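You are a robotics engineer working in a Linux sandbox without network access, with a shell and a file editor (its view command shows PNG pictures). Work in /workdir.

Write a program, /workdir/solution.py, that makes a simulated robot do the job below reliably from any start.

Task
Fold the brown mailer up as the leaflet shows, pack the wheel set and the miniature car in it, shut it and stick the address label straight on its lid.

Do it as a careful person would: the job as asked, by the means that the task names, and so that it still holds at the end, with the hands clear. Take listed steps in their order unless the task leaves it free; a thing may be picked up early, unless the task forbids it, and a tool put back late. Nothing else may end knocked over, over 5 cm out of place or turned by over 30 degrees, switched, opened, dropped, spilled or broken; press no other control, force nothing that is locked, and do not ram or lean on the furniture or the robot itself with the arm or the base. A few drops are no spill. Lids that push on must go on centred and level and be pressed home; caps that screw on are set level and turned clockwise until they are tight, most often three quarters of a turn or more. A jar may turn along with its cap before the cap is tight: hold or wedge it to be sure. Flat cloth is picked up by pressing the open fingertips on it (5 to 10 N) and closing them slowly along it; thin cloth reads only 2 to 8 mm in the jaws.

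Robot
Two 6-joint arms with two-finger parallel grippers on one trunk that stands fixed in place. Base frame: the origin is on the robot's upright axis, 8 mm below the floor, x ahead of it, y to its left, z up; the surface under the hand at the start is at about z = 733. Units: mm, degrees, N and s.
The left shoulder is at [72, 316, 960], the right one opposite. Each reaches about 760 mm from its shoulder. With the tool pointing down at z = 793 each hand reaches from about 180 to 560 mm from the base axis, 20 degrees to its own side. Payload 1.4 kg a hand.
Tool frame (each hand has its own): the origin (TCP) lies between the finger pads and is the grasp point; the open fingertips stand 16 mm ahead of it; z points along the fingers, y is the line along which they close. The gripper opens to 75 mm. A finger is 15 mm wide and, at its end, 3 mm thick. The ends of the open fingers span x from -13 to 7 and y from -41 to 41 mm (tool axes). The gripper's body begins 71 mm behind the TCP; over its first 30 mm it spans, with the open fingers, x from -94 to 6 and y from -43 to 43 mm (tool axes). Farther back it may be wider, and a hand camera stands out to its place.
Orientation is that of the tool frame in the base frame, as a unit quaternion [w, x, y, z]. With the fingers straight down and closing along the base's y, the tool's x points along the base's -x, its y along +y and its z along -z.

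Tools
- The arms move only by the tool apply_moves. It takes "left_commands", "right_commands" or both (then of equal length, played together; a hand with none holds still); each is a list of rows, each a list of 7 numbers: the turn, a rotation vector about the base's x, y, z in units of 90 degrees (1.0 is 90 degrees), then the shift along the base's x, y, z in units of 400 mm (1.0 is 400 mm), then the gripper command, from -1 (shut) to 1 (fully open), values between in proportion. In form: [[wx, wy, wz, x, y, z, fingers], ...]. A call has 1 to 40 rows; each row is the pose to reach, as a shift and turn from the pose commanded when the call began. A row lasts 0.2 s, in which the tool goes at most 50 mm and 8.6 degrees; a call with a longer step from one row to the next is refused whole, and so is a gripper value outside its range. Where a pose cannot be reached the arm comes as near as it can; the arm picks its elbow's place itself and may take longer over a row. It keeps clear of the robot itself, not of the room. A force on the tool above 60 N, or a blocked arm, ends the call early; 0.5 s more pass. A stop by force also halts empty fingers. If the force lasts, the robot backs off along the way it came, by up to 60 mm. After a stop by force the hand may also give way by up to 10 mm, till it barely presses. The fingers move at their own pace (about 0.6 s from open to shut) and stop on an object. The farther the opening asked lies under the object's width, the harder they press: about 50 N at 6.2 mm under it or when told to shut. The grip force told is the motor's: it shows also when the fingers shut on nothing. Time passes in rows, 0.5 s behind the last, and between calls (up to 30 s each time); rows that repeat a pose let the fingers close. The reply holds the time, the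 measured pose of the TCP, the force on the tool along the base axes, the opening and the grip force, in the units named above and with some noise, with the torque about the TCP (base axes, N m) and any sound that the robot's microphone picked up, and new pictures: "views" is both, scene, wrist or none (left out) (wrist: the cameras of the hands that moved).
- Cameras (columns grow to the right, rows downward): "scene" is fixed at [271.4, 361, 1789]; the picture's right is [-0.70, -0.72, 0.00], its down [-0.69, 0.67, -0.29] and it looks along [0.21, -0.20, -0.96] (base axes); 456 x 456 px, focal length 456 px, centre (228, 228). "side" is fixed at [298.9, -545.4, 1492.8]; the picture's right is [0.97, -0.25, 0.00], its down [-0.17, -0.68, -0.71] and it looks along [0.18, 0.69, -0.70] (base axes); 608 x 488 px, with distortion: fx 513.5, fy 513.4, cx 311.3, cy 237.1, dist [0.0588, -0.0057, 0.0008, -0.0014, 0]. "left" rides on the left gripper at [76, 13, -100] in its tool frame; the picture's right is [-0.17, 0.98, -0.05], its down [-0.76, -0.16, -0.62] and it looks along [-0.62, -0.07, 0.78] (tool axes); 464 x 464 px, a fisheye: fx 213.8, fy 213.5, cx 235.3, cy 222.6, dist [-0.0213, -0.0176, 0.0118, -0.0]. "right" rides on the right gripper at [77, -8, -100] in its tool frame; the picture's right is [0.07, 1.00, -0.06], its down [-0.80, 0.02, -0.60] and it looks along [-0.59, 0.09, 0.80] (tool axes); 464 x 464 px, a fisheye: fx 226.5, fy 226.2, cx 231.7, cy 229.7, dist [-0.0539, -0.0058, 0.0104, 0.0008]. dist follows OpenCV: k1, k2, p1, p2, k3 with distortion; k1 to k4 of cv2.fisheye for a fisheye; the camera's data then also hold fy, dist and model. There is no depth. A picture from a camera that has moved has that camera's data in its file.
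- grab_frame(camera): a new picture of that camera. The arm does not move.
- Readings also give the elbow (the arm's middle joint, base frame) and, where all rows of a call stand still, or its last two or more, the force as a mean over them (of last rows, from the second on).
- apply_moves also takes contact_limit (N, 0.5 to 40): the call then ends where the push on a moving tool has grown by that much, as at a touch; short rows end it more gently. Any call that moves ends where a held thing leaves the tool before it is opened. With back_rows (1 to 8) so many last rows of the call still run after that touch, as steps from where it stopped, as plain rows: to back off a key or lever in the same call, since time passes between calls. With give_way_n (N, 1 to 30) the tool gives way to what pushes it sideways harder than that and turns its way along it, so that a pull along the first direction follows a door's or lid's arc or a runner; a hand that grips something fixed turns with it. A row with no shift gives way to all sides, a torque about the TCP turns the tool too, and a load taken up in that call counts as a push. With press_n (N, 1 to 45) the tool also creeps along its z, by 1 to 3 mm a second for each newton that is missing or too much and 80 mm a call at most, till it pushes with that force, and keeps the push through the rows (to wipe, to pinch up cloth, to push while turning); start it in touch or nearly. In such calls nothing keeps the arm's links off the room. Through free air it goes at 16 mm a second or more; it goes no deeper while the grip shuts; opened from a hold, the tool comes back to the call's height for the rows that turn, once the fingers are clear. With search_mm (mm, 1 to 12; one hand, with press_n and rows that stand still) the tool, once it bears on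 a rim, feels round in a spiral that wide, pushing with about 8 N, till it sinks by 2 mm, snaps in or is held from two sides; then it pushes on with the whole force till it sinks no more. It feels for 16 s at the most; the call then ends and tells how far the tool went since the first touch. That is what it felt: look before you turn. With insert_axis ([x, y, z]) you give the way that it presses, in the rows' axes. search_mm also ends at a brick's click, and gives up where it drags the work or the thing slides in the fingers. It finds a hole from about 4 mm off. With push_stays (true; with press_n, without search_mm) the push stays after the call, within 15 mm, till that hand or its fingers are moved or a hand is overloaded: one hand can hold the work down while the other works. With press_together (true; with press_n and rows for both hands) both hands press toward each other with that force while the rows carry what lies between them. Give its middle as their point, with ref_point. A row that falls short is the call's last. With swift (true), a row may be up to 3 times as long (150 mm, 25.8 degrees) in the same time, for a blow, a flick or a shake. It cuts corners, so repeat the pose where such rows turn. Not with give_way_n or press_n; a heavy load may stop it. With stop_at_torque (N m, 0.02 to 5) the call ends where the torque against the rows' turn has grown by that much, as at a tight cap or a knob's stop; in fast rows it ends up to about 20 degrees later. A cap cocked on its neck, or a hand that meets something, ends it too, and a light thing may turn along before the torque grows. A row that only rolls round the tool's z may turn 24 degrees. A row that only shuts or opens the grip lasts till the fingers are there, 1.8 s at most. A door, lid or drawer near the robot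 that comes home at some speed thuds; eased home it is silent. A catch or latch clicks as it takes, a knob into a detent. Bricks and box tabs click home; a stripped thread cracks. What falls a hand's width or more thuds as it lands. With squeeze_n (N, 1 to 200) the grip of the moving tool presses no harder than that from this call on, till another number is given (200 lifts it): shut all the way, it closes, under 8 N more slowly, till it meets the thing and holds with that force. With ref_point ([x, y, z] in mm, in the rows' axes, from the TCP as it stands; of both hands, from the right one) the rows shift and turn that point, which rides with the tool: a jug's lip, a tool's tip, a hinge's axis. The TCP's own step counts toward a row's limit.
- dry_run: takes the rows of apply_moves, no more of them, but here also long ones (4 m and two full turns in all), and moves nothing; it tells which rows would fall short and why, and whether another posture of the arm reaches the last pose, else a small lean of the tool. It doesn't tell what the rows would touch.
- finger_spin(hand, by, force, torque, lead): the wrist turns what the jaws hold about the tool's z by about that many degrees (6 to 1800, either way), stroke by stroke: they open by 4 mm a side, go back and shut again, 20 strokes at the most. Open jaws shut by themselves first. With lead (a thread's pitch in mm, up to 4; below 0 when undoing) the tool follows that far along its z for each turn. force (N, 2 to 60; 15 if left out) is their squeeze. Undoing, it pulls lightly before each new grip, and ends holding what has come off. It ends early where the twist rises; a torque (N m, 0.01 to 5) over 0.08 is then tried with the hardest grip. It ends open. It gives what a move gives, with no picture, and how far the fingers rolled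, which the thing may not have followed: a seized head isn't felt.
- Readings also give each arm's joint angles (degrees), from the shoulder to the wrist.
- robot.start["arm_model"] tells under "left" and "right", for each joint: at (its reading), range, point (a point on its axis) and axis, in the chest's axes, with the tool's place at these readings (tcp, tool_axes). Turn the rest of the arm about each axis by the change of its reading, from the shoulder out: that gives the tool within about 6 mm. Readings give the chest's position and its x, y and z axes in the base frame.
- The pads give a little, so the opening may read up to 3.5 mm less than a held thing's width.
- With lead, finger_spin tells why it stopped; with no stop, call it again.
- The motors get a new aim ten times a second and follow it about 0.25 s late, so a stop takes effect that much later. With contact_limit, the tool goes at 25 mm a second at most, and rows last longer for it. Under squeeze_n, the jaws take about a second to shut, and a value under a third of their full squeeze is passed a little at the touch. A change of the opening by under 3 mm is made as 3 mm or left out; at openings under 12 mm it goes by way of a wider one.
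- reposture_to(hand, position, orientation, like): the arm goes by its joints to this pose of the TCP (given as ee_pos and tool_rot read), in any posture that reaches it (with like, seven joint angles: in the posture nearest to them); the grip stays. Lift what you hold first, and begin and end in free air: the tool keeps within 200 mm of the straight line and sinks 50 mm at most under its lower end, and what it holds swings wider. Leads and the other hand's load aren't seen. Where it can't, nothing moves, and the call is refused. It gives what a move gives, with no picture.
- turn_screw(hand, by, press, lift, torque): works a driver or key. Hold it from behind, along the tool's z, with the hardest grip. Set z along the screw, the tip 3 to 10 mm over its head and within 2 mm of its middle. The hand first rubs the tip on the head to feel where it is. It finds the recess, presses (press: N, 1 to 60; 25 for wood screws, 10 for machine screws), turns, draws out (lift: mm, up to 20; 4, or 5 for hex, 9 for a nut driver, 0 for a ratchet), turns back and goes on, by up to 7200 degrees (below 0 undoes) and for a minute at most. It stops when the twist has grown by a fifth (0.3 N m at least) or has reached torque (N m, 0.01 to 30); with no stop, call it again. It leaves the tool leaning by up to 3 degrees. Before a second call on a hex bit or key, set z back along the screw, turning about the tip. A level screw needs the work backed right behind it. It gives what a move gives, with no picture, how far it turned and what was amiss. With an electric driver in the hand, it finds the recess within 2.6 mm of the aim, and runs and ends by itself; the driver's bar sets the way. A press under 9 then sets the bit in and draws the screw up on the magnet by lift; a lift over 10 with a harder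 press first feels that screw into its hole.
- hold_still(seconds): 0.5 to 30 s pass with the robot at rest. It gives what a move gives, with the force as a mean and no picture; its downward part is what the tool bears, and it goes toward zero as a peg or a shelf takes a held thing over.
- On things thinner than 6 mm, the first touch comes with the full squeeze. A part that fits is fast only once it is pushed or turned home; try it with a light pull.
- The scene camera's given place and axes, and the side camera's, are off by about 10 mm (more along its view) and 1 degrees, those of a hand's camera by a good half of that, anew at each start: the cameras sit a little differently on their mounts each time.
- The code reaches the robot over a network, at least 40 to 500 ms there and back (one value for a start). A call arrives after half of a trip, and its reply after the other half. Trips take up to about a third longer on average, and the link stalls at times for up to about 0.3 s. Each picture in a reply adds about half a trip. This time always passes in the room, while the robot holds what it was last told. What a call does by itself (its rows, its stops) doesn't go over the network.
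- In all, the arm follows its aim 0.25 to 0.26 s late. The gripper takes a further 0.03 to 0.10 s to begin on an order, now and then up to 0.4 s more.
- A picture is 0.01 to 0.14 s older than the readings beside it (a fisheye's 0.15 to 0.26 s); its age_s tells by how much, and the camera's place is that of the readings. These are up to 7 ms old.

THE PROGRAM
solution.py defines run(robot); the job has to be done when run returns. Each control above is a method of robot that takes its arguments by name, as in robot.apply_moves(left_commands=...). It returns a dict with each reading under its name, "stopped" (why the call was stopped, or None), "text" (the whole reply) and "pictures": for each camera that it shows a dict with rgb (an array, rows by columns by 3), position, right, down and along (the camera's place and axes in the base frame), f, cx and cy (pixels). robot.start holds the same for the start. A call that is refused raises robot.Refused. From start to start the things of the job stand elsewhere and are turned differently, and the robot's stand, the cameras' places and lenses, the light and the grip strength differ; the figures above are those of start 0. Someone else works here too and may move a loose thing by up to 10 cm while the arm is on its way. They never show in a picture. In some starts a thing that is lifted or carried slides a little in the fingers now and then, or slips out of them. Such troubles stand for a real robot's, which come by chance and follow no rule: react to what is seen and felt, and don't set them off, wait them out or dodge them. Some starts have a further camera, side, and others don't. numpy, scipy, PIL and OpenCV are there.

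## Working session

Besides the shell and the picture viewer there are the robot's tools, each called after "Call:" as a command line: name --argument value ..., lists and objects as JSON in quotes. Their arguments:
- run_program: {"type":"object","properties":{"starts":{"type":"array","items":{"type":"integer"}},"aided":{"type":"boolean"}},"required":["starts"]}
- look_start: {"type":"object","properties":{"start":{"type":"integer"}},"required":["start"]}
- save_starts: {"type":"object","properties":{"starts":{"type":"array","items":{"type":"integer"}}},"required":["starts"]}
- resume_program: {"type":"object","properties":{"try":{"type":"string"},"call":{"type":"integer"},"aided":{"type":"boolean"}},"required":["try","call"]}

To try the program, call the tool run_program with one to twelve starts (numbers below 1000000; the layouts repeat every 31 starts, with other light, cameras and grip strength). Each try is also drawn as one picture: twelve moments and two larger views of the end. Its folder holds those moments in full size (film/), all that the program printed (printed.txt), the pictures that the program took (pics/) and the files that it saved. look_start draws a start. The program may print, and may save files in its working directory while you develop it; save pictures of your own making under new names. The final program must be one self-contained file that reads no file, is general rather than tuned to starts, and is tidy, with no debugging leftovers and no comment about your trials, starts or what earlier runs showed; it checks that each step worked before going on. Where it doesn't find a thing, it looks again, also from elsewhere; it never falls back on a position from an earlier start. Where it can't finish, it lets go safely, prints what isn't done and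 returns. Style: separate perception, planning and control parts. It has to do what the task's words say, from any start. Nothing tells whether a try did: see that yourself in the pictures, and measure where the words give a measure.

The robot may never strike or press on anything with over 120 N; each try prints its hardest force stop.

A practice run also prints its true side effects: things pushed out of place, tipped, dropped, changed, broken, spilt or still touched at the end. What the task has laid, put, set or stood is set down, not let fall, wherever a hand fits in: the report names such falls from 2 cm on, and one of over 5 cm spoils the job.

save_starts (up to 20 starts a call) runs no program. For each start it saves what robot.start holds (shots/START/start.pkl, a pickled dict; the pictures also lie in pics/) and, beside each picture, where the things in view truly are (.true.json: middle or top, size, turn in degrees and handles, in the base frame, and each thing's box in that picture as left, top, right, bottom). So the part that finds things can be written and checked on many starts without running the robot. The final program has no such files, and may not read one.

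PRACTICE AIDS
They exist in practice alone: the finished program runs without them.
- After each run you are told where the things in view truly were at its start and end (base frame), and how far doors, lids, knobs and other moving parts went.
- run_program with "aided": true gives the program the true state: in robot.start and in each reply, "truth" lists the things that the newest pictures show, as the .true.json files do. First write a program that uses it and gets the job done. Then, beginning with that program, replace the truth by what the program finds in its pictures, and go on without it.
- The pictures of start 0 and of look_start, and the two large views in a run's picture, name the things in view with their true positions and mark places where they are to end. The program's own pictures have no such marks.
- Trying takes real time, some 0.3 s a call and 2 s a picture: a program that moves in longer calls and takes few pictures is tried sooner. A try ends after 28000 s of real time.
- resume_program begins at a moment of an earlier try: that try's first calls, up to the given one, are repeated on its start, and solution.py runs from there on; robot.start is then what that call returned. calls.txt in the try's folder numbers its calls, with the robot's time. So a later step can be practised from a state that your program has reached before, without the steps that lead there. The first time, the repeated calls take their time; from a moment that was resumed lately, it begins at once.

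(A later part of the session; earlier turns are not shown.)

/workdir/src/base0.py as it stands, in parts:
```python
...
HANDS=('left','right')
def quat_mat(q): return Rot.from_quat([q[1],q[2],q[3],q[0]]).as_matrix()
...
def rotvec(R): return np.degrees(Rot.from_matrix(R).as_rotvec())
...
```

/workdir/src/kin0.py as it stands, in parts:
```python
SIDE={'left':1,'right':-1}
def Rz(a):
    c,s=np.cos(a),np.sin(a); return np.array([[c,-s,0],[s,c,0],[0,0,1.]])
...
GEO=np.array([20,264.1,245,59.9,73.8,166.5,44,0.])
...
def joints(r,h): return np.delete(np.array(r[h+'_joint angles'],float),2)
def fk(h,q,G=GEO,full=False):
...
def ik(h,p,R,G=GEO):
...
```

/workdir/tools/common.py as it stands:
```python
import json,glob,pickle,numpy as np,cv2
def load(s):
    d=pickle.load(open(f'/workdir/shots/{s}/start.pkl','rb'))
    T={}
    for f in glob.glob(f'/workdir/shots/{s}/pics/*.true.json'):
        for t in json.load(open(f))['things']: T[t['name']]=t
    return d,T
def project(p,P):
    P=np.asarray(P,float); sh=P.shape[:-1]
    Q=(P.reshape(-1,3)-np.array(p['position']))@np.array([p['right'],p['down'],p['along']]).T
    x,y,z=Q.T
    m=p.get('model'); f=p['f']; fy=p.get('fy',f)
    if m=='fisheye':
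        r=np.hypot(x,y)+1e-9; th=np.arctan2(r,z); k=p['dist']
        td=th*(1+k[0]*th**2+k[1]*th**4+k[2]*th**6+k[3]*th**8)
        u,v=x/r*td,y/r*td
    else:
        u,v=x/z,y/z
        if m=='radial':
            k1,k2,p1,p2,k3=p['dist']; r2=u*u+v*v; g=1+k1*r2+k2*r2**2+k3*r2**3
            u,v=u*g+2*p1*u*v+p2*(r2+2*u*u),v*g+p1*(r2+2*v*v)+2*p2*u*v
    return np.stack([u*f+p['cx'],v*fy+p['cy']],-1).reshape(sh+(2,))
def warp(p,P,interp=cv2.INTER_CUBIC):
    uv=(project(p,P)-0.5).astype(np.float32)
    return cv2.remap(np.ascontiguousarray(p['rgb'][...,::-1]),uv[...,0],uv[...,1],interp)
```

Call:
run_program --starts '[8,18]' --aided true

```text
start 8: the program ran to its end; ended at 128 s after 55 calls; force stops 0; side effects: none; picture: runs/004_start8/film.png
truly, at the start (base frame, mm): brown mailer middle [442.0, -12.0, 719.0], turned -100.0 degrees; wheel set middle [705.0, 207.0, 727.0], turned -59.0 degrees; brown mailer inside top [446.0, -13.0, 721.0], turned -100.0 degrees; miniature car middle [430.0, 376.0, 728.0], turned 141.0 degrees; address label middle [439.0, -373.0, 793.0], turned -86.0 degrees; brown mailer left front ear middle [378.0, 109.0, 719.0], turned to -0.0 degrees (shut 90.0, open 0.0); brown mailer right front ear middle [341.0, -105.0, 719.0], turned to -0.0 degrees (shut 90.0, open 0.0); brown mailer left inner wall middle [474.0, 174.0, 719.0], turned to 0.0 degrees (shut 90.0, open 0.0); brown mailer left wall top middle [469.0, 140.0, 719.0], turned to 0.0 degrees (shut 90.0, open 0.0); brown mailer left outer wall middle [463.0, 106.0, 719.0], turned to -0.0 degrees (shut 90.0, open 0.0); brown mailer right wall top middle [416.0, -165.0, 719.0], turned to 0.0 degrees (shut 90.0, open 0.0); brown mailer right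 outer wall middle [422.0, -131.0, 719.0], turned to -0.0 degrees (shut 90.0, open 0.0); brown mailer right inner wall middle [410.0, -199.0, 719.0], turned to 0.0 degrees (shut 90.0, open 0.0); brown mailer front wall middle [359.0, 2.0, 719.0], turned to 0.0 degrees (shut 90.0, open 0.0); brown mailer right back ear middle [506.0, -134.0, 719.0], turned to 0.0 degrees (shut 90.0, open 0.0); brown mailer left back ear middle [543.0, 80.0, 719.0], turned to 0.0 degrees (shut 90.0, open 0.0)
truly, at the end (base frame, mm): brown mailer middle [442.0, -12.0, 719.0], turned -100.0 degrees; wheel set middle [705.0, 207.0, 727.0], turned -59.0 degrees; brown mailer inside top [446.0, -13.0, 721.0], turned -100.0 degrees; miniature car middle [430.0, 376.0, 728.0], turned 141.0 degrees; address label middle [439.0, -373.0, 793.0], turned -86.0 degrees; label feeder middle [482.0, -370.0, 755.0], turned -86.0 degrees; brown mailer right inner wall middle [410.0, -199.0, 719.0], turned to 0.0 degrees (shut 90.0, open 0.0); brown mailer right wall top middle [416.0, -165.0, 719.0], turned to 0.0 degrees (shut 90.0, open 0.0); lemon jelly jar middle [378.0, -688.0, 750.0], turned -66.0 degrees; brown mailer right front ear middle [341.0, -105.0, 719.0], turned to -0.0 degrees (shut 90.0, open 0.0); brown mailer left inner wall middle [474.0, 174.0, 719.0], turned to 0.0 degrees (shut 90.0, open 0.0); brown mailer left front ear middle [378.0, 109.0, 719.0], turned to -0.0 degrees (shut 90.0, open 0.0); brown mailer right outer wall middle [422.0, -131.0, 719.0], turned to -0.0 degrees (shut 90.0, open 0.0); grape jelly jar middle [479.0, -663.0, 750.0], turned -55.0 degrees; brown mailer left wall top middle [469.0, 140.0, 719.0], turned to 0.0 degrees (shut 90.0, open 0.0); brown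 mailer left outer wall middle [463.0, 106.0, 719.0], turned to -0.0 degrees (shut 90.0, open 0.0)
truly, parts that move: brown mailer left front ear turns from 90 (shut) to 0 (open) degrees: -0 at the start, -0 to -0 on the way, -0 at the end; brown mailer right front ear turns from 90 (shut) to 0 (open) degrees: -0 at the start, -0 to -0 on the way, -0 at the end; brown mailer left inner wall turns from 90 (shut) to 0 (open) degrees: 0 at the start, 0 to 0 on the way, 0 at the end; brown mailer left wall top turns from 90 (shut) to 0 (open) degrees: 0 at the start, 0 to 0 on the way, 0 at the end; brown mailer left outer wall turns from 90 (shut) to 0 (open) degrees: -0 at the start, -0 to -0 on the way, -0 at the end; brown mailer right wall top turns from 90 (shut) to 0 (open) degrees: 0 at the start, 0 to 0 on the way, 0 at the end; brown mailer right outer wall turns from 90 (shut) to 0 (open) degrees: -0 at the start, -0 to -0 on the way, -0 at the end; brown mailer right inner wall turns from 90 (shut) to 0 (open) degrees: 0 at the start, 0 to 0 on the way, 0 at the end

start 18: the program ran to its end; ended at 151 s after 55 calls; force stops 0; side effects: none; picture: runs/004_start18/film.png
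truly, at the start (base frame, mm): brown mailer middle [426.0, 41.0, 731.0], turned -85.0 degrees; wheel set middle [647.0, 199.0, 738.0], turned -141.0 degrees; brown mailer inside top [430.0, 41.0, 733.0], turned -85.0 degrees; miniature car middle [641.0, 394.0, 740.0], turned 3.0 degrees; address label middle [585.0, -258.0, 805.0], turned -67.0 degrees; brown mailer right front ear middle [352.0, -74.0, 731.0], turned to -0.0 degrees (shut 90.0, open 0.0); brown mailer left front ear middle [334.0, 142.0, 731.0], turned to -0.0 degrees (shut 90.0, open 0.0); brown mailer left wall top middle [414.0, 195.0, 731.0], turned to 0.0 degrees (shut 90.0, open 0.0); brown mailer left outer wall middle [417.0, 160.0, 731.0], turned to -0.0 degrees (shut 90.0, open 0.0); brown mailer left inner wall middle [411.0, 229.0, 731.0], turned to 0.0 degrees (shut 90.0, open 0.0); brown mailer front wall middle [342.0, 34.0, 731.0], turned to -0.0 degrees (shut 90.0, open 0.0); brown mailer right outer wall middle [436.0, -79.0, 731.0], turned to -0.0 degrees (shut 90.0, open 0.0); brown mailer right wall top middle [439.0, -114.0, 731.0], turned to 0.0 degrees (shut 90.0, open 0.0); brown mailer right inner wall middle [442.0, -148.0, 731.0], turned to 0.0 degrees (shut 90.0, open 0.0); brown mailer left back ear middle [501.0, 156.0, 731.0], turned to 0.0 degrees (shut 90.0, open 0.0); brown mailer right back ear middle [519.0, -61.0, 731.0], turned to 0.0 degrees (shut 90.0, open 0.0)
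truly, at the end (base frame, mm): brown mailer middle [426.0, 41.0, 731.0], turned -85.0 degrees; wheel set middle [647.0, 199.0, 738.0], turned -141.0 degrees; brown mailer inside top [430.0, 41.0, 733.0], turned -85.0 degrees; miniature car middle [641.0, 394.0, 740.0], turned 3.0 degrees; address label middle [585.0, -258.0, 805.0], turned -67.0 degrees; brown mailer left inner wall middle [411.0, 229.0, 731.0], turned to 0.0 degrees (shut 90.0, open 0.0); brown mailer left wall top middle [414.0, 195.0, 731.0], turned to 0.0 degrees (shut 90.0, open 0.0); brown mailer left front ear middle [334.0, 142.0, 731.0], turned to -0.0 degrees (shut 90.0, open 0.0); brown mailer left outer wall middle [417.0, 160.0, 731.0], turned to -0.0 degrees (shut 90.0, open 0.0); lemon jelly jar middle [493.0, -623.0, 762.0], turned -49.0 degrees; brown mailer right inner wall middle [442.0, -148.0, 731.0], turned to 0.0 degrees (shut 90.0, open 0.0); brown mailer left back ear middle [501.0, 156.0, 731.0], turned to 0.0 degrees (shut 90.0, open 0.0); grape jelly jar middle [567.0, -587.0, 762.0], turned -159.0 degrees; brown mailer right front ear middle [352.0, -74.0, 731.0], turned to -0.0 degrees (shut 90.0, open 0.0); brown mailer right wall top middle [439.0, -114.0, 731.0], turned to 0.0 degrees (shut 90.0, open 0.0); cherry jelly jar middle [473.0, -703.0, 762.0], turned -92.0 degrees
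truly, parts that move: brown mailer right front ear turns from 90 (shut) to 0 (open) degrees: -0 at the start, -0 to -0 on the way, -0 at the end; brown mailer left front ear turns from 90 (shut) to 0 (open) degrees: -0 at the start, -0 to -0 on the way, -0 at the end; brown mailer left wall top turns from 90 (shut) to 0 (open) degrees: 0 at the start, 0 to 0 on the way, 0 at the end; brown mailer left outer wall turns from 90 (shut) to 0 (open) degrees: -0 at the start, -0 to -0 on the way, -0 at the end; brown mailer left inner wall turns from 90 (shut) to 0 (open) degrees: 0 at the start, 0 to 0 on the way, 0 at the end; brown mailer front wall turns from 90 (shut) to 0 (open) degrees: -0 at the start, -0 to -0 on the way, -0 at the end; brown mailer right outer wall turns from 90 (shut) to 0 (open) degrees: -0 at the start, -0 to -0 on the way, -0 at the end; brown mailer right wall top turns from 90 (shut) to 0 (open) degrees: 0 at the start, 0 to 0 on the way, 0 at the end
```

```bash
cd /workdir; cat > tools/cal1.py <<'E'
exec(open('/workdir/src/base0.py').read()); exec(open('/workdir/src/kin0.py').read())
import sys; sys.path.insert(0,'/workdir/tools')
from common import *; from mont import mont
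from scipy.optimize import least_squares
HALF=[(0,-106.5),(7,-109.5),(10,-116.5),(85,-116.5),(110,-113),(135,-100),(135,-56),(88,-55.5),None,(88,-53.5),(153,-53.5),(153,-50),(220,-48),(220,48),(153,50),(153,53.5),(88,53.5),None,(88,55.5),(135,56),(135,100),(110,113),(85,116.5),None,(80,120),(100,127),(120,147),(130,165),(131,194),(78,213),None,(73,222),(73,257),(67,271),(53,277),(0,277)]
def samples(HALF,step=5):
    P=[];N=[]
    for a,b in zip(HALF[:-1],HALF[1:]):
        if a is None or b is None: continue
        a=np.array(a,float);b=np.array(b,float);L=np.linalg.norm(b-a); t=(b-a)/L
        if L<10: continue
        for f in np.linspace(3,L-3,max(2,int(L/step))):
            p=a+t*f
            if 80<p[0]<140 and 50<abs(p[1])<60: continue
            for s in (1,-1): P.append([s*p[0],p[1],1.5]);N.append([s*t[1],-t[0],0])
    return np.array(P),np.array(N)
def true_pose(T):
    T={t['name']:t for t in T}
    loc={'':(0,0),' back wall':(0,53.5),' front wall':(0,-53.5),' lid':(0,116.7),' tuck flap':(0,220.3)}
    for n,s in (('left',-1),('right',1)):
        loc.update({f' {n} back ear':(85*s,85.8),f' {n} front ear':(85*s,-85.8),f' {n} inner wall':(158.1*s,0),f' {n} outer wall':(88.3*s,0),f' {n} wall top':(151.4*s,0),f' {n} lid wing':(77*s,166.9)})
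    a=[];b=[]
    for k,v in loc.items():
        t=T.get('brown mailer'+k)
        if t: a.append(v); b.append(t.get('pivot',t['centre'])[:2])
    a=np.array(a)@[1,1j];b=np.array(b)@[1,1j]; r=((b-b.mean())*np.conj(a-a.mean())).sum(); r/=abs(r); c=b.mean()-r*a.mean()
    return np.array([c.real,c.imag,T['brown mailer']['centre'][2]]),Rz(np.angle(r))
def moved(p,x):
    q=dict(p); R=Rot.from_rotvec(np.radians(x[3:])).as_matrix(); q['position']=p['position']+x[:3]
    for k in ('right','down','along'): q[k]=R@p[k]
    return q
def samp(img,uv): 
    uv=(uv-0.5).astype(np.float32); return cv2.remap(img,uv[...,0],uv[...,1],cv2.INTER_LINEAR)
def fit(p,c,R,H=HALF):
    P,N=samples(H); Pw=P@R.T+c; Nw=N@R.T
    face=((p['position']-Pw)*Nw).sum(1)>0; Pw[face,2]-=3
    img=p['rgb'].astype(np.float32); L=np.log(cv2.GaussianBlur(img,(0,0),0.7)+4)
    F=np.dstack([L[...,0]-L[...,1],L[...,1]-L[...,2],L.mean(2)*0.2])
    g=np.array([[u,v,1.5] for u in range(-80,81,10) for v in range(-80,200,10)])@R.T+c
    f=samp(F,project(p,g)[None])[0]; f=f[f[:,0]>0.2]; card=np.median(f,0)
    D=np.linalg.norm(F-card,axis=2); M=np.clip((D-0.06)/0.1,0,1).astype(np.float32)
    dark=(F[...,2]<card[2]-0.02)&(F[...,1]<card[1]-.25)
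    x=np.zeros(6)
    for rad,sc in ((30,8),(20,4),(10,2),(5,1),(3,.5),(3,.4)):
        q=moved(p,x); uv=project(q,Pw); T=np.cross([0,0,1],Nw); t=project(q,Pw+T*.5)-uv; n=np.c_[t[:,1],-t[:,0]]; n/=np.linalg.norm(n,axis=1)[:,None]
        n*=np.sign(((project(q,Pw+Nw*.5)-uv)*n).sum(1))[:,None]
        o=np.arange(-rad-3,rad+3.01,0.5); pts=uv[:,None]+n[:,None]*o[None,:,None]
        m=samp(M,pts); k=np.r_[-np.ones(6),0,np.ones(6)]/6
        r=np.array([np.correlate(a,k,'valid') for a in m]); i=(r-0.004*abs(o[6:-6])).argmax(1); ok=r.max(1)>0.55
        off=o[6:-6][i]
        if rad<=3:
            G=samp(np.ascontiguousarray(img[...,1]+img[...,2]),uv[:,None]+n[:,None]*(off[:,None]+np.arange(-3.5,3.6,.5))[...,None])
            d=np.clip(np.diff(G,axis=1),0,None)**2; off=off+(d*np.arange(-3.25,3.3,.5)).sum(1)/(d.sum(1)+1e-6)
        e=uv+n*off[:,None]
        ok&=(samp(L[...,1].copy(),(e+3*n)[None])[0]>samp(L[...,1].copy(),(e-3*n)[None])[0]+.1)&(np.hypot(*(e-232).T)<215)
        if ok.sum()<30: return None
        s=least_squares(lambda x:np.r_[((project(moved(p,x),Pw[ok])-e[ok])*n[ok]).sum(1),x*[.02,.02,.02,.1,.1,.1]*sc],x,loss='cauchy',f_scale=sc)
        x=s.x
    r=s.fun[:-6]
    return dict(x=x,P=P[ok],Pw=Pw[ok],e=e[ok],n=n[ok],r=r,cam=moved(p,x),inl=(abs(r)<.7).sum(),idx=np.nonzero(ok)[0])
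if __name__=='__main__':
  for run in sys.argv[1:]:
    log=pickle.load(open(f'/workdir/runs/{run}/log.pkl','rb')); c,R=true_pose(log[0]['r']['truth']); out=[]
    for l in log:
        if l['tag'] in HANDS:
            h=l['tag']; r=l['r']; p=r['pictures'][h]; f=fit(p,c,R)
            if f is None: print('none'); continue
            x=f['x']; dR=Rot.from_rotvec(np.radians(x[3:])).as_matrix(); tcp=np.array(r[h+'_ee_pos']); Rt=quat_mat(r[h+'_tool_rot'])
            d=p['position']+x[:3]+dR@(tcp-p['position'])-tcp
            if len(out)%3==0: print(h[0],joints(r,h).round(0),'n',len(f['r']),f['inl'],'%.2f'%np.median(abs(f['r'])),'dTCP',d,'rot',x[3:],'tool',Rt.T@x[3:])
            f.update(h=h,q=joints(r,h),tcp=tcp,Rt=Rt,p=p,c=c,R=R,w=r[h+'_grip_width']); out.append(f)
    pickle.dump(out,open(f'/workdir/runs/{run}/fits.pkl','wb'))
E
python3 tools/cal1.py 004_start8 004_start18
```

```text
l [ 44.   9. 146. -15. 105. 101.] n 141 128 0.14 dTCP [ 0.8  7.2 -3.6] rot [-0.   1.   1.5] tool [-0.9 -0.6 -1.4]
l [ 17.  17. 132.   1.  84.  66.] n 124 100 0.28 dTCP [ 1.2  5.8 -3. ] rot [-0.3  1.1  1.9] tool [-0.9 -0.1 -2.1]
l [ 14.  21. 104.  57.  79.  17.] n 128 119 0.18 dTCP [ 3.3  3.9 -0.4] rot [0.6 0.4 1.6] tool [-0.5  0.1 -1.7]
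l [ 53.   7. 136.  16. 125. -40.] n 165 146 0.28 dTCP [ 3.3  2.5 -0.7] rot [-1.  -0.   1.2] tool [ 0.1  0.  -1.6]
l [ 58.  20. 140. -14. 107. -88.] n 78 63 0.23 dTCP [-0.2  1.3 -1.6] rot [0.3 1.3 1.1] tool [ 1.4 -0.1 -1.1]
l [ 36.  43.  76.  67.  97. -84.] n 183 143 0.29 dTCP [ 1.1 -1.5 -3. ] rot [0.  0.3 1.8] tool [ 0.5 -0.3 -1.7]
l [ 58.  54.  66.  67. 104. -10.] n 156 134 0.20 dTCP [ 4.2  2.2 -1.6] rot [-0.2 -0.3  1.6] tool [ 0.1  0.1 -1.7]
l [ 44.  36. 109.   0. 136.  53.] n 103 91 0.17 dTCP [ 3.8  6.9 -1.2] rot [-0.4 -0.2  1. ] tool [-0.5 -0.1 -0.9]
l [ 41.  11. 146. -16.  94.  84.] n 104 97 0.16 dTCP [ 1.2  6.2 -3.7] rot [0.  0.9 1.6] tool [-0.8 -0.5 -1.5]
r [ 49.  12. 139.  -1.  80. -85.] n 105 88 0.19 dTCP [2.8 0.8 2.2] rot [-2.  -1.1  1.2] tool [-1.1  1.4 -1.9]
r [ 30.  10. 146. -25.  84. -41.] n 229 207 0.19 dTCP [ 0.6 -0.   1.1] rot [-1.6 -0.7  1.2] tool [-0.1  0.5 -2.1]
r [44. 31. 95. 42. 88.  6.] n 222 192 0.21 dTCP [ 2.5 -1.8 -0.7] rot [-0.4 -0.3  1.6] tool [ 0.1  0.1 -1.7]
r [22. 36. 84. 71. 75. 55.] n 187 158 0.25 dTCP [ 1.6 -1.1 -1.5] rot [-0.1 -1.2  1.7] tool [-0.1 -1.1 -1.7]
r [25. 35. 98. 53. 61. 77.] n 201 169 0.21 dTCP [-0.  -0.8 -2.3] rot [-0.5 -1.2  1.4] tool [ 0.1 -1.1 -1.5]
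r [ 32.  18. 119.  24.  78.  28.] n 226 193 0.22 dTCP [ 2.1 -3.9 -1.5] rot [-0.7 -1.   1.3] tool [ 0.5 -0.5 -1.6]
r [ 44.  50.  59.  77. 105.  13.] n 214 185 0.27 dTCP [ 3.8 -0.5 -0.6] rot [-0.2  0.1  1.5] tool [ 0.2 -0.2 -1.5]
r [  4.  18. 126.  12.  50. -82.] n 253 220 0.20 dTCP [ 1.3 -0.   0.5] rot [-1.2 -0.9  1.2] tool [-0.3  0.7 -1.8]
r [ 69.  19. 114.  31. 127. -72.] n 268 234 0.21 dTCP [-0.2  2.7 -1. ] rot [-2.1 -0.2  0.8] tool [-0.6  0.9 -2. ]
l [ -5.  32. 109.  17.  45.  78.] n 198 165 0.29 dTCP [ 2.1  9.4 12.5] rot [-2.5  0.4  1.5] tool [ 1.5  1.4 -2.1]
l [ 47.  16. 128.  19. 110.  54.] n 185 165 0.13 dTCP [-6.5 -7.8  4.6] rot [-2.4  0.5  2.3] tool [ 1.1  0.8 -3.1]
l [32. 59. 48. 71. 76.  4.] n 150 129 0.21 dTCP [-5.2 -2.6  7.1] rot [-1.1  0.9  2.9] tool [ 1.3 -0.4 -2.9]
l [ 49.  -2. 141.  22. 126. -36.] n 169 157 0.19 dTCP [-13.6   1.9  -3.7] rot [-3.   0.4  1.7] tool [ 1.2 -1.2 -3.1]
l [ 57.  10. 150. -14. 109. -86.] n 133 126 0.18 dTCP [-10.    9.7   2. ] rot [-1.4  1.9  1.1] tool [ 0.7 -1.3 -2.2]
l [ 31.  34.  89.  64.  97. -83.] n 170 126 0.28 dTCP [-8.9  3.9  4.1] rot [-1.8 -0.2  2.8] tool [-0.5 -1.8 -2.8]
l [ 20. -21. 151.  18.  90. -21.] n 243 230 0.14 dTCP [-12.4  -3.8   3.9] rot [-2.7  0.3  0.9] tool [ 1.4 -1.3 -2.2]
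l [15. 31. 86. 64. 94. 26.] n 191 162 0.22 dTCP [-1.8 -7.8  5. ] rot [-2.2 -0.5  2.6] tool [ 2.2  0.  -2.7]
l [ 39.   4. 146.   4. 109.  79.] n 173 164 0.16 dTCP [-2.7 -6.4  8.5] rot [-2.8  0.6  1.6] tool [ 0.7  1.4 -2.8]
r [ 74.  23. 105.  35. 126. -74.] n 193 177 0.20 dTCP [-7.8  8.8 15.6] rot [ 2.8 -3.1  0.2] tool [3.8 1.1 1.4]
r [ 67.  13. 131.   5. 133. -54.] n 200 183 0.20 dTCP [-8.6  1.  17.1] rot [ 2.4 -3.3 -0.3] tool [ 3.6 -0.2  1.8]
r [32. 35. 92. 28. 72. -3.] n 167 148 0.20 dTCP [-2.9 -1.6  3. ] rot [ 0.2 -4.1 -0.2] tool [ 2.1 -3.1 -1.7]
r [ 40.  22. 111.  29.  77.  28.] n 196 172 0.17 dTCP [-5.6 -0.9  2.4] rot [ 0.8 -4.3 -0.3] tool [ 0.2 -4.2 -1.3]
r [32. 38. 90. 57. 60. 78.] n 145 133 0.17 dTCP [-11.1   3.7   0.8] rot [-0.7 -4.9  0.6] tool [-2.4 -3.9 -2.1]
r [ 52.  48.  62.  41. 128.  44.] n 124 115 0.18 dTCP [-12.8   2.1   7. ] rot [ 1.6 -3.4 -0.3] tool [-0.9 -3.3  1.6]
r [ 28.   3. 145.   3.  72. -34.] n 207 190 0.16 dTCP [ 1.1 -4.1  6.6] rot [ 0.2 -4.2 -0.5] tool [ 3.4 -1.9 -1.5]
r [ 61.  25. 115.  26.  98. -68.] n 80 71 0.24 dTCP [-0.2  9.2 12.1] rot [ 1.6 -4.   0. ] tool [ 4.1  1.2 -0.2]
r [ 55.  14. 125.  22.  92. -90.] n 84 71 0.26 dTCP [ 1.6  9.2 15.1] rot [ 1.3 -3.9  0. ] tool [ 3.3  2.3 -0.7]
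```

```bash
cd /workdir; cat > tools/avg.py <<'E'
__name__='x'; exec(open('/workdir/tools/cal1.py').read())
S=3.5
U,V=np.meshgrid(np.arange(-20,235,1/S),np.arange(285,-125,-1/S))
acc=0;W=0
for run in ('004_start8','004_start18'):
  for f in pickle.load(open(f'runs/{run}/fits.pkl','rb')):
    if f['inl']<150: continue
    for s in (1,-1):
        P=np.stack([s*U,V,U*0+1.5],-1)@f['R'].T+f['c']; im=warp(f['cam'],P).astype(np.float32)
        d=P-f['cam']['position']; dist=np.linalg.norm(d,axis=2); 
        ok=cv2.erode(((im[...,2]>im[...,0]*1.08)&(im.sum(2)>60)).astype(np.uint8),np.ones((1,1)))
        ok=cv2.erode(cv2.morphologyEx(ok,cv2.MORPH_CLOSE,np.ones((25,25))),np.ones((15,15)))
        w=(ok*(abs(d[...,2])/dist)**6/(dist/250)**4)[...,None]
        acc=acc+im*w;W=W+w
im=np.clip(acc/(W+1e-9)*1.6,0,255).astype(np.uint8)
im=np.ascontiguousarray(np.rot90(im))
def px(u,v): return int(round((285-v)*S)),int(round(im.shape[0]-1-(u+20)*S))
for u in range(-20,235,10):
    cv2.putText(im,str(u),(0,px(u,0)[1]+4),0,0.35,(0,0,0),1)
    for v in range(-120,285,10):
        im[px(u,v)[::-1]]=(255,0,0)
        if v%20==0: cv2.putText(im,str(v),(px(u,v)[0]-10,10),0,0.35,(0,0,0),1)
for a in HALF:
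    if a: cv2.circle(im,px(*a),2,(0,0,255),-1)
cv2.imwrite('v/a.png',im)
E
python3 tools/avg.py
```

```text
(no output)
```

View /workdir/v/a.png

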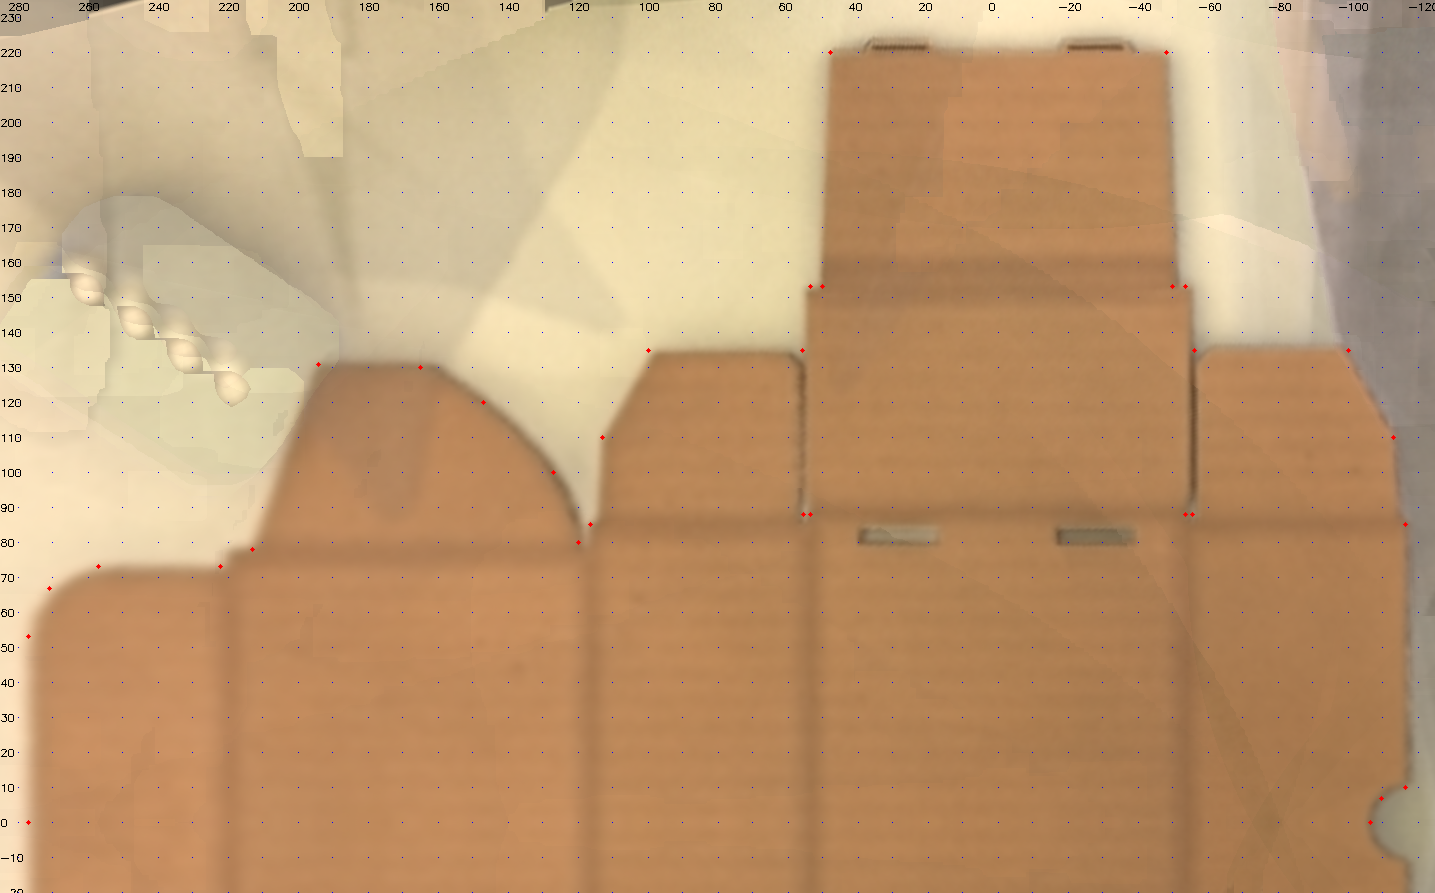

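```bash
cd /workdir; python3 - <<'E'
import re
s=open('tools/cal1.py').read()
s=re.sub(r'HALF=\[.*\]\n',"HALF=[(12,-116.6),(85,-116.6),None,(85,-114),(110,-113),(135,-99),(135,-60),None,(88,-53.5),(151.4,-53.5),None,(153,-50),(220,-48),None,(220,-17),(220,17),None,(220,48),(153,50),None,(151.4,53.5),(88,53.5),None,(135,60),(135,99),(110,113),(92,113.7),None,(90,122),(100,127),(110,135),(120,146),(131,161),(131,192),(77,212),None,(72.5,222),(72.5,254),None,(50,276),(0,276)]\n",s,1)
open('tools/cal1.py','w').write(s)
E
python3 tools/cal1.py 004_start8 004_start18 >/dev/null; cat > tools/cal2.py <<'E'
__name__='x'; exec(open('/workdir/tools/cal1.py').read())
np.set_printoptions(precision=2)
def gravity(h,q):
    p,R,P,A=fk(h,q,full=True)
    ms=[(1.3,(P[1]+P[2])/2,1),(1.0,(P[2]+P[3])/2,2),(.45,(P[3]+P[4])/2,3),(.4,P[4]+R[:,2]*20,4),(.55,P[4]+R[:,2]*85+R[:,0]*8,5)]
    return np.array([sum(m*9.81e-3*np.cross(c-P[j],-Z)@A[j] for m,c,k in ms if k>=j) for j in range(6)])
def model(f,x):
    dq=x[:6]+x[12:18]*f['g']+x[18:24]*np.tanh(f['g']/0.05)+x[24:30]*f['dir']
    p0,R0=fk(f['h'],f['q']); p1,R1=fk(f['h'],f['q']+dq,GEO+np.r_[x[33:39],0,0])
    Rt=R1@R0.T@f['Rt']; pt=f['tcp']+p1-p0+x[30:33]
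    c=dict(f['p']); loc=f['Rt'].T@(c['position']-f['tcp'])+x[6:9]
    c['position']=pt+Rt@loc; M=Rt@Rot.from_rotvec(np.radians(x[9:12])).as_matrix()@f['Rt'].T
    for k in ('right','down','along'): c[k]=M@c[k]
    c['f']*=1+x[39]/100;c['fy']*=1+x[39]/100;c['cx']+=x[40];c['cy']+=x[41]
    return c,pt,Rt,loc
for run in sys.argv[1:]:
  for h in HANDS:
    F=[f for f in pickle.load(open(f'runs/{run}/fits.pkl','rb')) if f['h']==h]
    for k,f in enumerate(F): f['g']=gravity(h,f['q']); f['dir']=np.tanh((f['q']-F[k-1]['q'])/2)*(k>0)
    for name,free in (('off+eye',list(range(12))),('+base',list(range(12))+[30,31,32]),('+sag',list(range(18))+[30,31,32]),('+play',list(range(24))+[30,31,32]),('+dir',list(range(33))),('+geo,intr',list(range(42)))):
        def full(y): x=np.zeros(42); x[free]=y; return x
        sig=np.r_[[2]*6,[5]*3,[1]*3,[1,.2,.2,1,1,1],[.5]*6,[.5]*6,[1]*3,[2]*6,1,1,1]
        def res(y):
            x=full(y); return np.concatenate([((project(model(f,x)[0],f['Pw'])-f['e'])*f['n']).sum(1) for f in F]+[x/sig*.5])
        s=least_squares(res,np.zeros(len(free)),loss='soft_l1',f_scale=.5); x=full(s.x); E=[]
        for f in F:
            c,pt,Rt,loc=model(f,x); B=np.array([f['cam'][k] for k in ('right','down','along')]).T@np.array([c[k] for k in ('right','down','along')])
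            E.append(np.r_[f['cam']['position']-B@Rt@loc-pt,rotvec(B)])
        print(run,h,name,'px %.3f'%np.median(abs(s.fun)),'rms',np.sqrt((np.array(E)**2).mean(0)))
        if name in('+dir',): print('   off',x[:6],'eye',x[6:12],'\n   sag',x[12:18],'play',x[18:24],'dir',x[24:30],'base',x[30:33])
    print('   geo',x[33:39],x[39:])
E
python3 tools/cal2.py 004_start8 004_start18
```

```text
004_start8 left off+eye px 0.636 rms [1.46 1.74 1.09 0.42 0.29 0.23]
004_start8 left +base px 0.523 rms [1.34 1.13 1.   0.41 0.28 0.2 ]
004_start8 left +sag px 0.453 rms [1.25 1.46 1.34 0.45 0.22 0.24]
004_start8 left +play px 0.394 rms [1.05 1.2  1.31 0.38 0.3  0.19]
004_start8 left +dir px 0.309 rms [0.89 1.28 1.28 0.36 0.28 0.18]
   off [ 0.31 -0.72  0.26  0.83  0.32  2.21] eye [-2.09  3.59  1.42  0.13 -0.51  0.22] 
   sag [ 0.    0.07 -0.05  0.16 -0.81  0.2 ] play [-0.   -0.04  0.02  0.22  0.24  0.17] dir [-0.11  0.04  0.06  0.02 -0.09 -0.07] base [ 4.52  2.68 -2.35]
004_start8 left +geo,intr px 0.279 rms [1.28 1.24 1.55 0.43 0.29 0.25]
   geo [ 4.76  0.87 -2.13 -0.45  1.41  1.96] [-0.18  1.44 -0.1 ]
004_start8 right off+eye px 0.558 rms [1.03 1.61 0.83 0.4  0.25 0.2 ]
004_start8 right +base px 0.559 rms [1.16 1.63 0.79 0.42 0.31 0.19]
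004_start8 right +sag px 0.509 rms [1.22 1.57 0.82 0.46 0.27 0.18]
004_start8 right +play px 0.508 rms [1.19 1.54 0.81 0.45 0.28 0.18]
004_start8 right +dir px 0.373 rms [0.82 1.12 0.81 0.36 0.21 0.16]
   off [ 0.02  0.21 -0.11 -0.43  0.61 -1.09] eye [-0.6  -2.92 -0.39 -0.5  -0.15 -0.68] 
   sag [-0.   -0.01  0.12 -0.06  0.86 -0.14] play [ 0.    0.01 -0.01  0.1  -0.08  0.08] dir [-0.13 -0.08 -0.15 -0.21 -0.09 -0.06] base [0.98 0.58 1.28]
004_start8 right +geo,intr px 0.376 rms [0.78 1.37 1.38 0.34 0.24 0.23]
   geo [ 1.33 -2.91 -3.19 -0.56  0.03  1.19] [-0.02  0.71 -0.89]
004_start18 left off+eye px 0.687 rms [1.74 2.64 1.35 0.45 0.43 0.29]
004_start18 left +base px 0.504 rms [1.47 1.93 1.19 0.39 0.38 0.24]
004_start18 left +sag px 0.481 rms [1.48 2.13 0.97 0.38 0.36 0.25]
004_start18 left +play px 0.480 rms [1.44 2.08 1.   0.37 0.34 0.25]
004_start18 left +dir px 0.366 rms [1.41 1.71 0.86 0.34 0.35 0.23]
   off [-0.4  -0.41 -0.1  -0.76 -1.93  2.33] eye [ 2.56 -6.37 -6.39  0.15 -0.07  0.09] 
   sag [-0.    0.06  0.05  0.59  0.07  0.11] play [-0.   -0.03 -0.01 -0.01  0.15 -0.13] dir [-0.15  0.02  0.06  0.05 -0.01 -0.09] base [-1.17  6.28 -0.05]
004_start18 left +geo,intr px 0.354 rms [1.75 1.7  1.29 0.37 0.38 0.2 ]
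   geo [-0.28  0.13 -3.52 -0.57  1.   -0.79] [-0.32  0.96 -0.3 ]
004_start18 right off+eye px 0.776 rms [2.85 2.62 1.42 0.51 0.44 0.44]
004_start18 right +base px 0.455 rms [1.51 1.35 1.53 0.28 0.46 0.28]
004_start18 right +sag px 0.402 rms [1.35 0.96 0.78 0.3  0.26 0.28]
004_start18 right +play px 0.392 rms [1.36 0.89 0.77 0.32 0.25 0.28]
004_start18 right +dir px 0.323 rms [1.25 0.82 0.86 0.28 0.23 0.29]
   off [ 0.77 -1.42  0.69 -3.69  2.26 -0.19] eye [ 6.1  -5.2  -2.07 -0.14 -0.26  0.28] 
   sag [ 0.    0.09  0.02  0.27 -0.16 -0.08] play [-0.   -0.07  0.04  0.12  0.11 -0.08] dir [-0.12  0.    0.   -0.07 -0.09 -0.16] base [-11.36   0.47   1.34]
004_start18 right +geo,intr px 0.312 rms [1.18 0.94 1.16 0.29 0.21 0.3 ]
   geo [ 5.61 -1.25 -5.57 -1.48 -0.43 -1.86] [-0.02  0.21 -0.91]<stdin>:3: DeprecationWarning: 'count' is passed as positional argument
```

```bash
cd /workdir; python3 - <<'E'
exec(open('src/base0.py').read()); exec(open('src/kin0.py').read())
np.set_printoptions(precision=2)
for run in ('004_start8','004_start18'):
    log=pickle.load(open(f'runs/{run}/log.pkl','rb'))
    for h in HANDS:
        L=[l for l in log if l['tag']==h]
        e=np.array([np.array(l['r'][h+'_ee_pos'])-l['p'][h] for l in L]); q=np.array([ik(h,l['p'][h],l['R'][h]) for l in L]); dq=np.array([ik(h,l['r'][h+'_ee_pos'],quat_mat(l['r'][h+'_tool_rot'])) for l in L])-q
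        d=np.sign(np.diff(q,axis=0))
        print(run,h,e.mean(0),e.std(0),'dq',dq.mean(0),dq.std(0),'dir',(dq[1:]*d).mean(0),'F',np.std([l['r'][h+'_contact_force'] for l in L],0))
E
sed -n 10,14p runs/004_start18/out.txt; ls -la --time-style=full-iso runs/004_start*/{solution.py,log.pkl}
```

```text
004_start8 left [ 0.2  -0.13  0.22] [1.34 1.19 1.65] dq [-0.   -0.06  0.01  0.02 -0.01  0.06] [0.21 0.43 0.5  0.59 0.28 0.34] dir [-0.16 -0.32 -0.34 -0.44 -0.23 -0.23] F [1.45 1.17 0.78]
004_start8 right [0.23 0.32 0.47] [1.6  1.57 1.48] dq [ 0.02 -0.07 -0.03  0.04 -0.05 -0.01] [0.25 0.41 0.42 0.41 0.33 0.32] dir [-0.2  -0.24 -0.36 -0.31 -0.3  -0.16] F [2.01 1.62 0.71]
004_start18 left [-0.13  0.28  0.31] [1.31 1.08 1.24] dq [-0.   -0.1   0.03  0.07 -0.01 -0.07] [0.23 0.42 0.47 0.35 0.36 0.3 ] dir [-0.18 -0.4  -0.37 -0.19 -0.31 -0.23] F [1.54 0.95 0.64]
004_start18 right [-0.29 -0.92  0.13] [0.97 1.11 1.8 ] dq [-0.07 -0.24  0.24  0.02 -0.03  0.01] [0.16 0.45 0.45 0.35 0.34 0.3 ] dir [-0.12 -0.35 -0.35 -0.25 -0.29 -0.25] F [1.64 1.49 0.64]
left left t 26.0 real 2.1 cmd [300.1  33.8 835.1] err [-0.  -0.  -2.3] [0.2 0.4 0.2] F [-0.3, -1.2, -0.6] w 74.5 
left left t 28.7 real 2.2 cmd [495.8  49.2 902.9] err [-0.3  1.6  1.5] [ 0.2 -0.   0.2] F [-2.8, 0.8, -1.3] w 0.0 
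left left t 31.7 real 2.3 cmd [308.5 194.1 883. ] err [ 1.6 -0.4 -0.3] [0.2 0.6 0.2] F [1.7, -0.6, 0.6] w 39.9 
left left t 34.1 real 1.9 cmd [489.8 182.4 895.9] err [-1.1 -0.3  0.8] [ 0.  -0.1 -0. ] F [-1.6, -0.2, 0.3] w 0.0 
left left t 37.0 real 2.2 cmd [283.5  29.6 882. ] err [-1.4  1.3  0.9] [-0.1  0.  -0.2] F [-0.5, 1.4, -0.4] w 0.0 
-rw-r--r-- 1 agent agent 38625363 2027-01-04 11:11:47.631577519 +0000 runs/004_start18/log.pkl
-rw-r--r-- 1 agent agent     4845 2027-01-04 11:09:52.643590647 +0000 runs/004_start18/solution.py
-rw-r--r-- 1 agent agent 38624753 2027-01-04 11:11:34.475576964 +0000 runs/004_start8/log.pkl
-rw-r--r-- 1 agent agent     4845 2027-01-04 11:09:47.516356890 +0000 runs/004_start8/solution.py
```

```bash
cd /workdir; cat > tools/cal3.py <<'E'
import sys; sys.argv=['x']; exec(open('/workdir/tools/cal2.py').read())
def model2(f,x):
    c,pt,Rt,loc=model(f,x[:42]); B=Rot.from_rotvec(np.radians([x[42],x[43],0])).as_matrix(); o=np.array([60,300*SIDE[f['h']],900])
    c['position']=o+B@(c['position']-o)
    for k in ('right','down','along'): c[k]=B@c[k]
    return c,o+B@(pt-o),B@Rt,loc
ims=[]
for run in ('004_start8','004_start18'):
  for h in HANDS:
    F=[f for f in pickle.load(open(f'runs/{run}/fits.pkl','rb')) if f['h']==h]
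    for k,f in enumerate(F): f['g']=gravity(h,f['q']); f['dir']=np.tanh((f['q']-F[k-1]['q'])/2)*(k>0)
    for name,free in (('nobase',list(range(30))),('tilt',list(range(30))+[42,43]),('both',list(range(33))+[42,43]),('base',list(range(33)))):
        def full(y): x=np.zeros(44); x[free]=y; return x
        sig=np.r_[[2]*6,[5]*3,[1]*3,[1,.2,.2,1,1,1],[.5]*6,[.5]*6,[3]*3,[2]*6,1,1,1,1,1]
        def res(y):
            x=full(y); return np.concatenate([((project(model2(f,x)[0],f['Pw'])-f['e'])*f['n']).sum(1) for f in F]+[x/sig*.5])
        s=least_squares(res,np.zeros(len(free)),loss='soft_l1',f_scale=.5); x=full(s.x)
        print(run,h,name,'%.3f'%np.median(abs(s.fun)),x[:12],x[30:33],x[42:])
    Yg,Zg=np.meshgrid(np.arange(-70,70,1/5),np.arange(25,-75,-1/5))
    for sel in ([f for f in F if f['w']>70],[f for f in F if f['w']<2]):
        a=[]
        for f in sel:
            c,pt,Rt,loc=model2(f,x); a.append(warp(c,np.stack([Yg*0+5,Yg,Zg],-1)@Rt.T+pt))
        im=np.clip(np.mean(a,0)*1.8,0,255).astype(np.uint8)
        for y in (-60,-50,-37.5,-20,-10,0,10,20,37.5,50,60):
            for z in (16,0,-20,-40,-60): cv2.circle(im,(int((y+70)*5),int((25-z)*5)),2,(0,0,255),-1)
        ims.append(im if sel[0]['w']>70 else im[:,200:500])
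cv2.imwrite('v/a.png',np.vstack([np.hstack(ims[:4]),np.hstack(ims[4:])]))
E
python3 tools/cal3.py
```

```text
004_start8 left nobase 0.362 [-0.13  0.14 -0.35  0.87  0.44  1.38 -1.77  2.29  2.04  0.16 -0.51 -0.36] [0. 0. 0.] [0. 0.]
004_start8 left tilt 0.351 [-0.09  0.5  -0.44  0.72  0.26  0.61 -2.15  0.56  2.28  0.12 -0.41 -1.23] [0. 0. 0.] [ 0.04 -0.54]
004_start8 left both 0.296 [ 0.29 -0.11 -0.02  0.81  0.26  1.8  -2.43  2.72  1.75  0.11 -0.44 -0.19] [ 3.6   2.99 -2.63] [-0.19 -0.45]
004_start8 left base 0.309 [ 0.31 -0.74  0.27  0.84  0.31  2.21 -2.1   3.6   1.4   0.13 -0.51  0.23] [ 4.55  2.69 -2.44] [0. 0.]
004_start8 right nobase 0.380 [ 0.03  0.17 -0.29 -0.2   0.65 -1.19 -0.72 -2.75 -0.54 -0.53 -0.13 -0.58] [0. 0. 0.] [0. 0.]
004_start8 right tilt 0.339 [ 0.07  0.75 -0.27 -0.34  0.46 -0.97 -1.07 -3.2   0.11 -0.52 -0.06 -0.68] [0. 0. 0.] [ 0.07 -0.68]
004_start8 right both 0.338 [ 0.03  0.8  -0.25 -0.45  0.46 -0.84 -0.92 -3.51  0.1  -0.52 -0.09 -0.83] [0.06 0.55 0.87] [ 0.02 -0.62]
004_start8 right base 0.374 [ 0.02  0.22 -0.12 -0.44  0.61 -1.08 -0.6  -2.93 -0.38 -0.5  -0.15 -0.68] [0.99 0.59 1.35] [0. 0.]
004_start18 left nobase 0.481 [-0.85 -1.3   0.79 -0.81 -1.83  0.67  2.23 -9.92 -6.82  0.12 -0.04 -1.31] [0. 0. 0.] [0. 0.]
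004_start18 left tilt 0.343 [-0.65 -1.76  0.68 -0.84 -2.08  2.11  2.42 -6.36 -7.4   0.21 -0.03 -0.23] [0. 0. 0.] [0.92 0.04]
004_start18 left both 0.291 [-0.45  0.28 -0.47 -0.73 -2.05  2.62  2.07 -5.41 -6.31  0.2   0.01  0.25] [-2.91  4.83 -0.43] [ 0.24 -0.67]
004_start18 left base 0.365 [-0.4  -0.41 -0.11 -0.76 -1.93  2.33  2.56 -6.37 -6.39  0.15 -0.07  0.09] [-1.19  6.29 -0.04] [0. 0.]
004_start18 right nobase 0.519 [ 1.42 -4.07  3.69 -4.5   2.   -1.33  5.8  -1.73 -1.62  0.03 -0.14  1.81] [0. 0. 0.] [0. 0.]
004_start18 right tilt 0.521 [ 1.41 -4.49  3.67 -4.43  2.09 -1.32  6.06 -1.74 -2.16  0.03 -0.21  1.76] [0. 0. 0.] [-0.2   0.41]
004_start18 right both 0.296 [ 0.75 -0.08  0.16 -3.76  2.2   0.01  5.32 -5.69 -1.15 -0.17 -0.13  0.07] [-12.82  -0.91   1.54] [ 0.59 -0.75]
004_start18 right base 0.322 [ 0.76 -1.37  0.68 -3.71  2.26 -0.19  6.13 -5.19 -2.04 -0.14 -0.26  0.28] [-11.44   0.46   1.55] [0. 0.]
```

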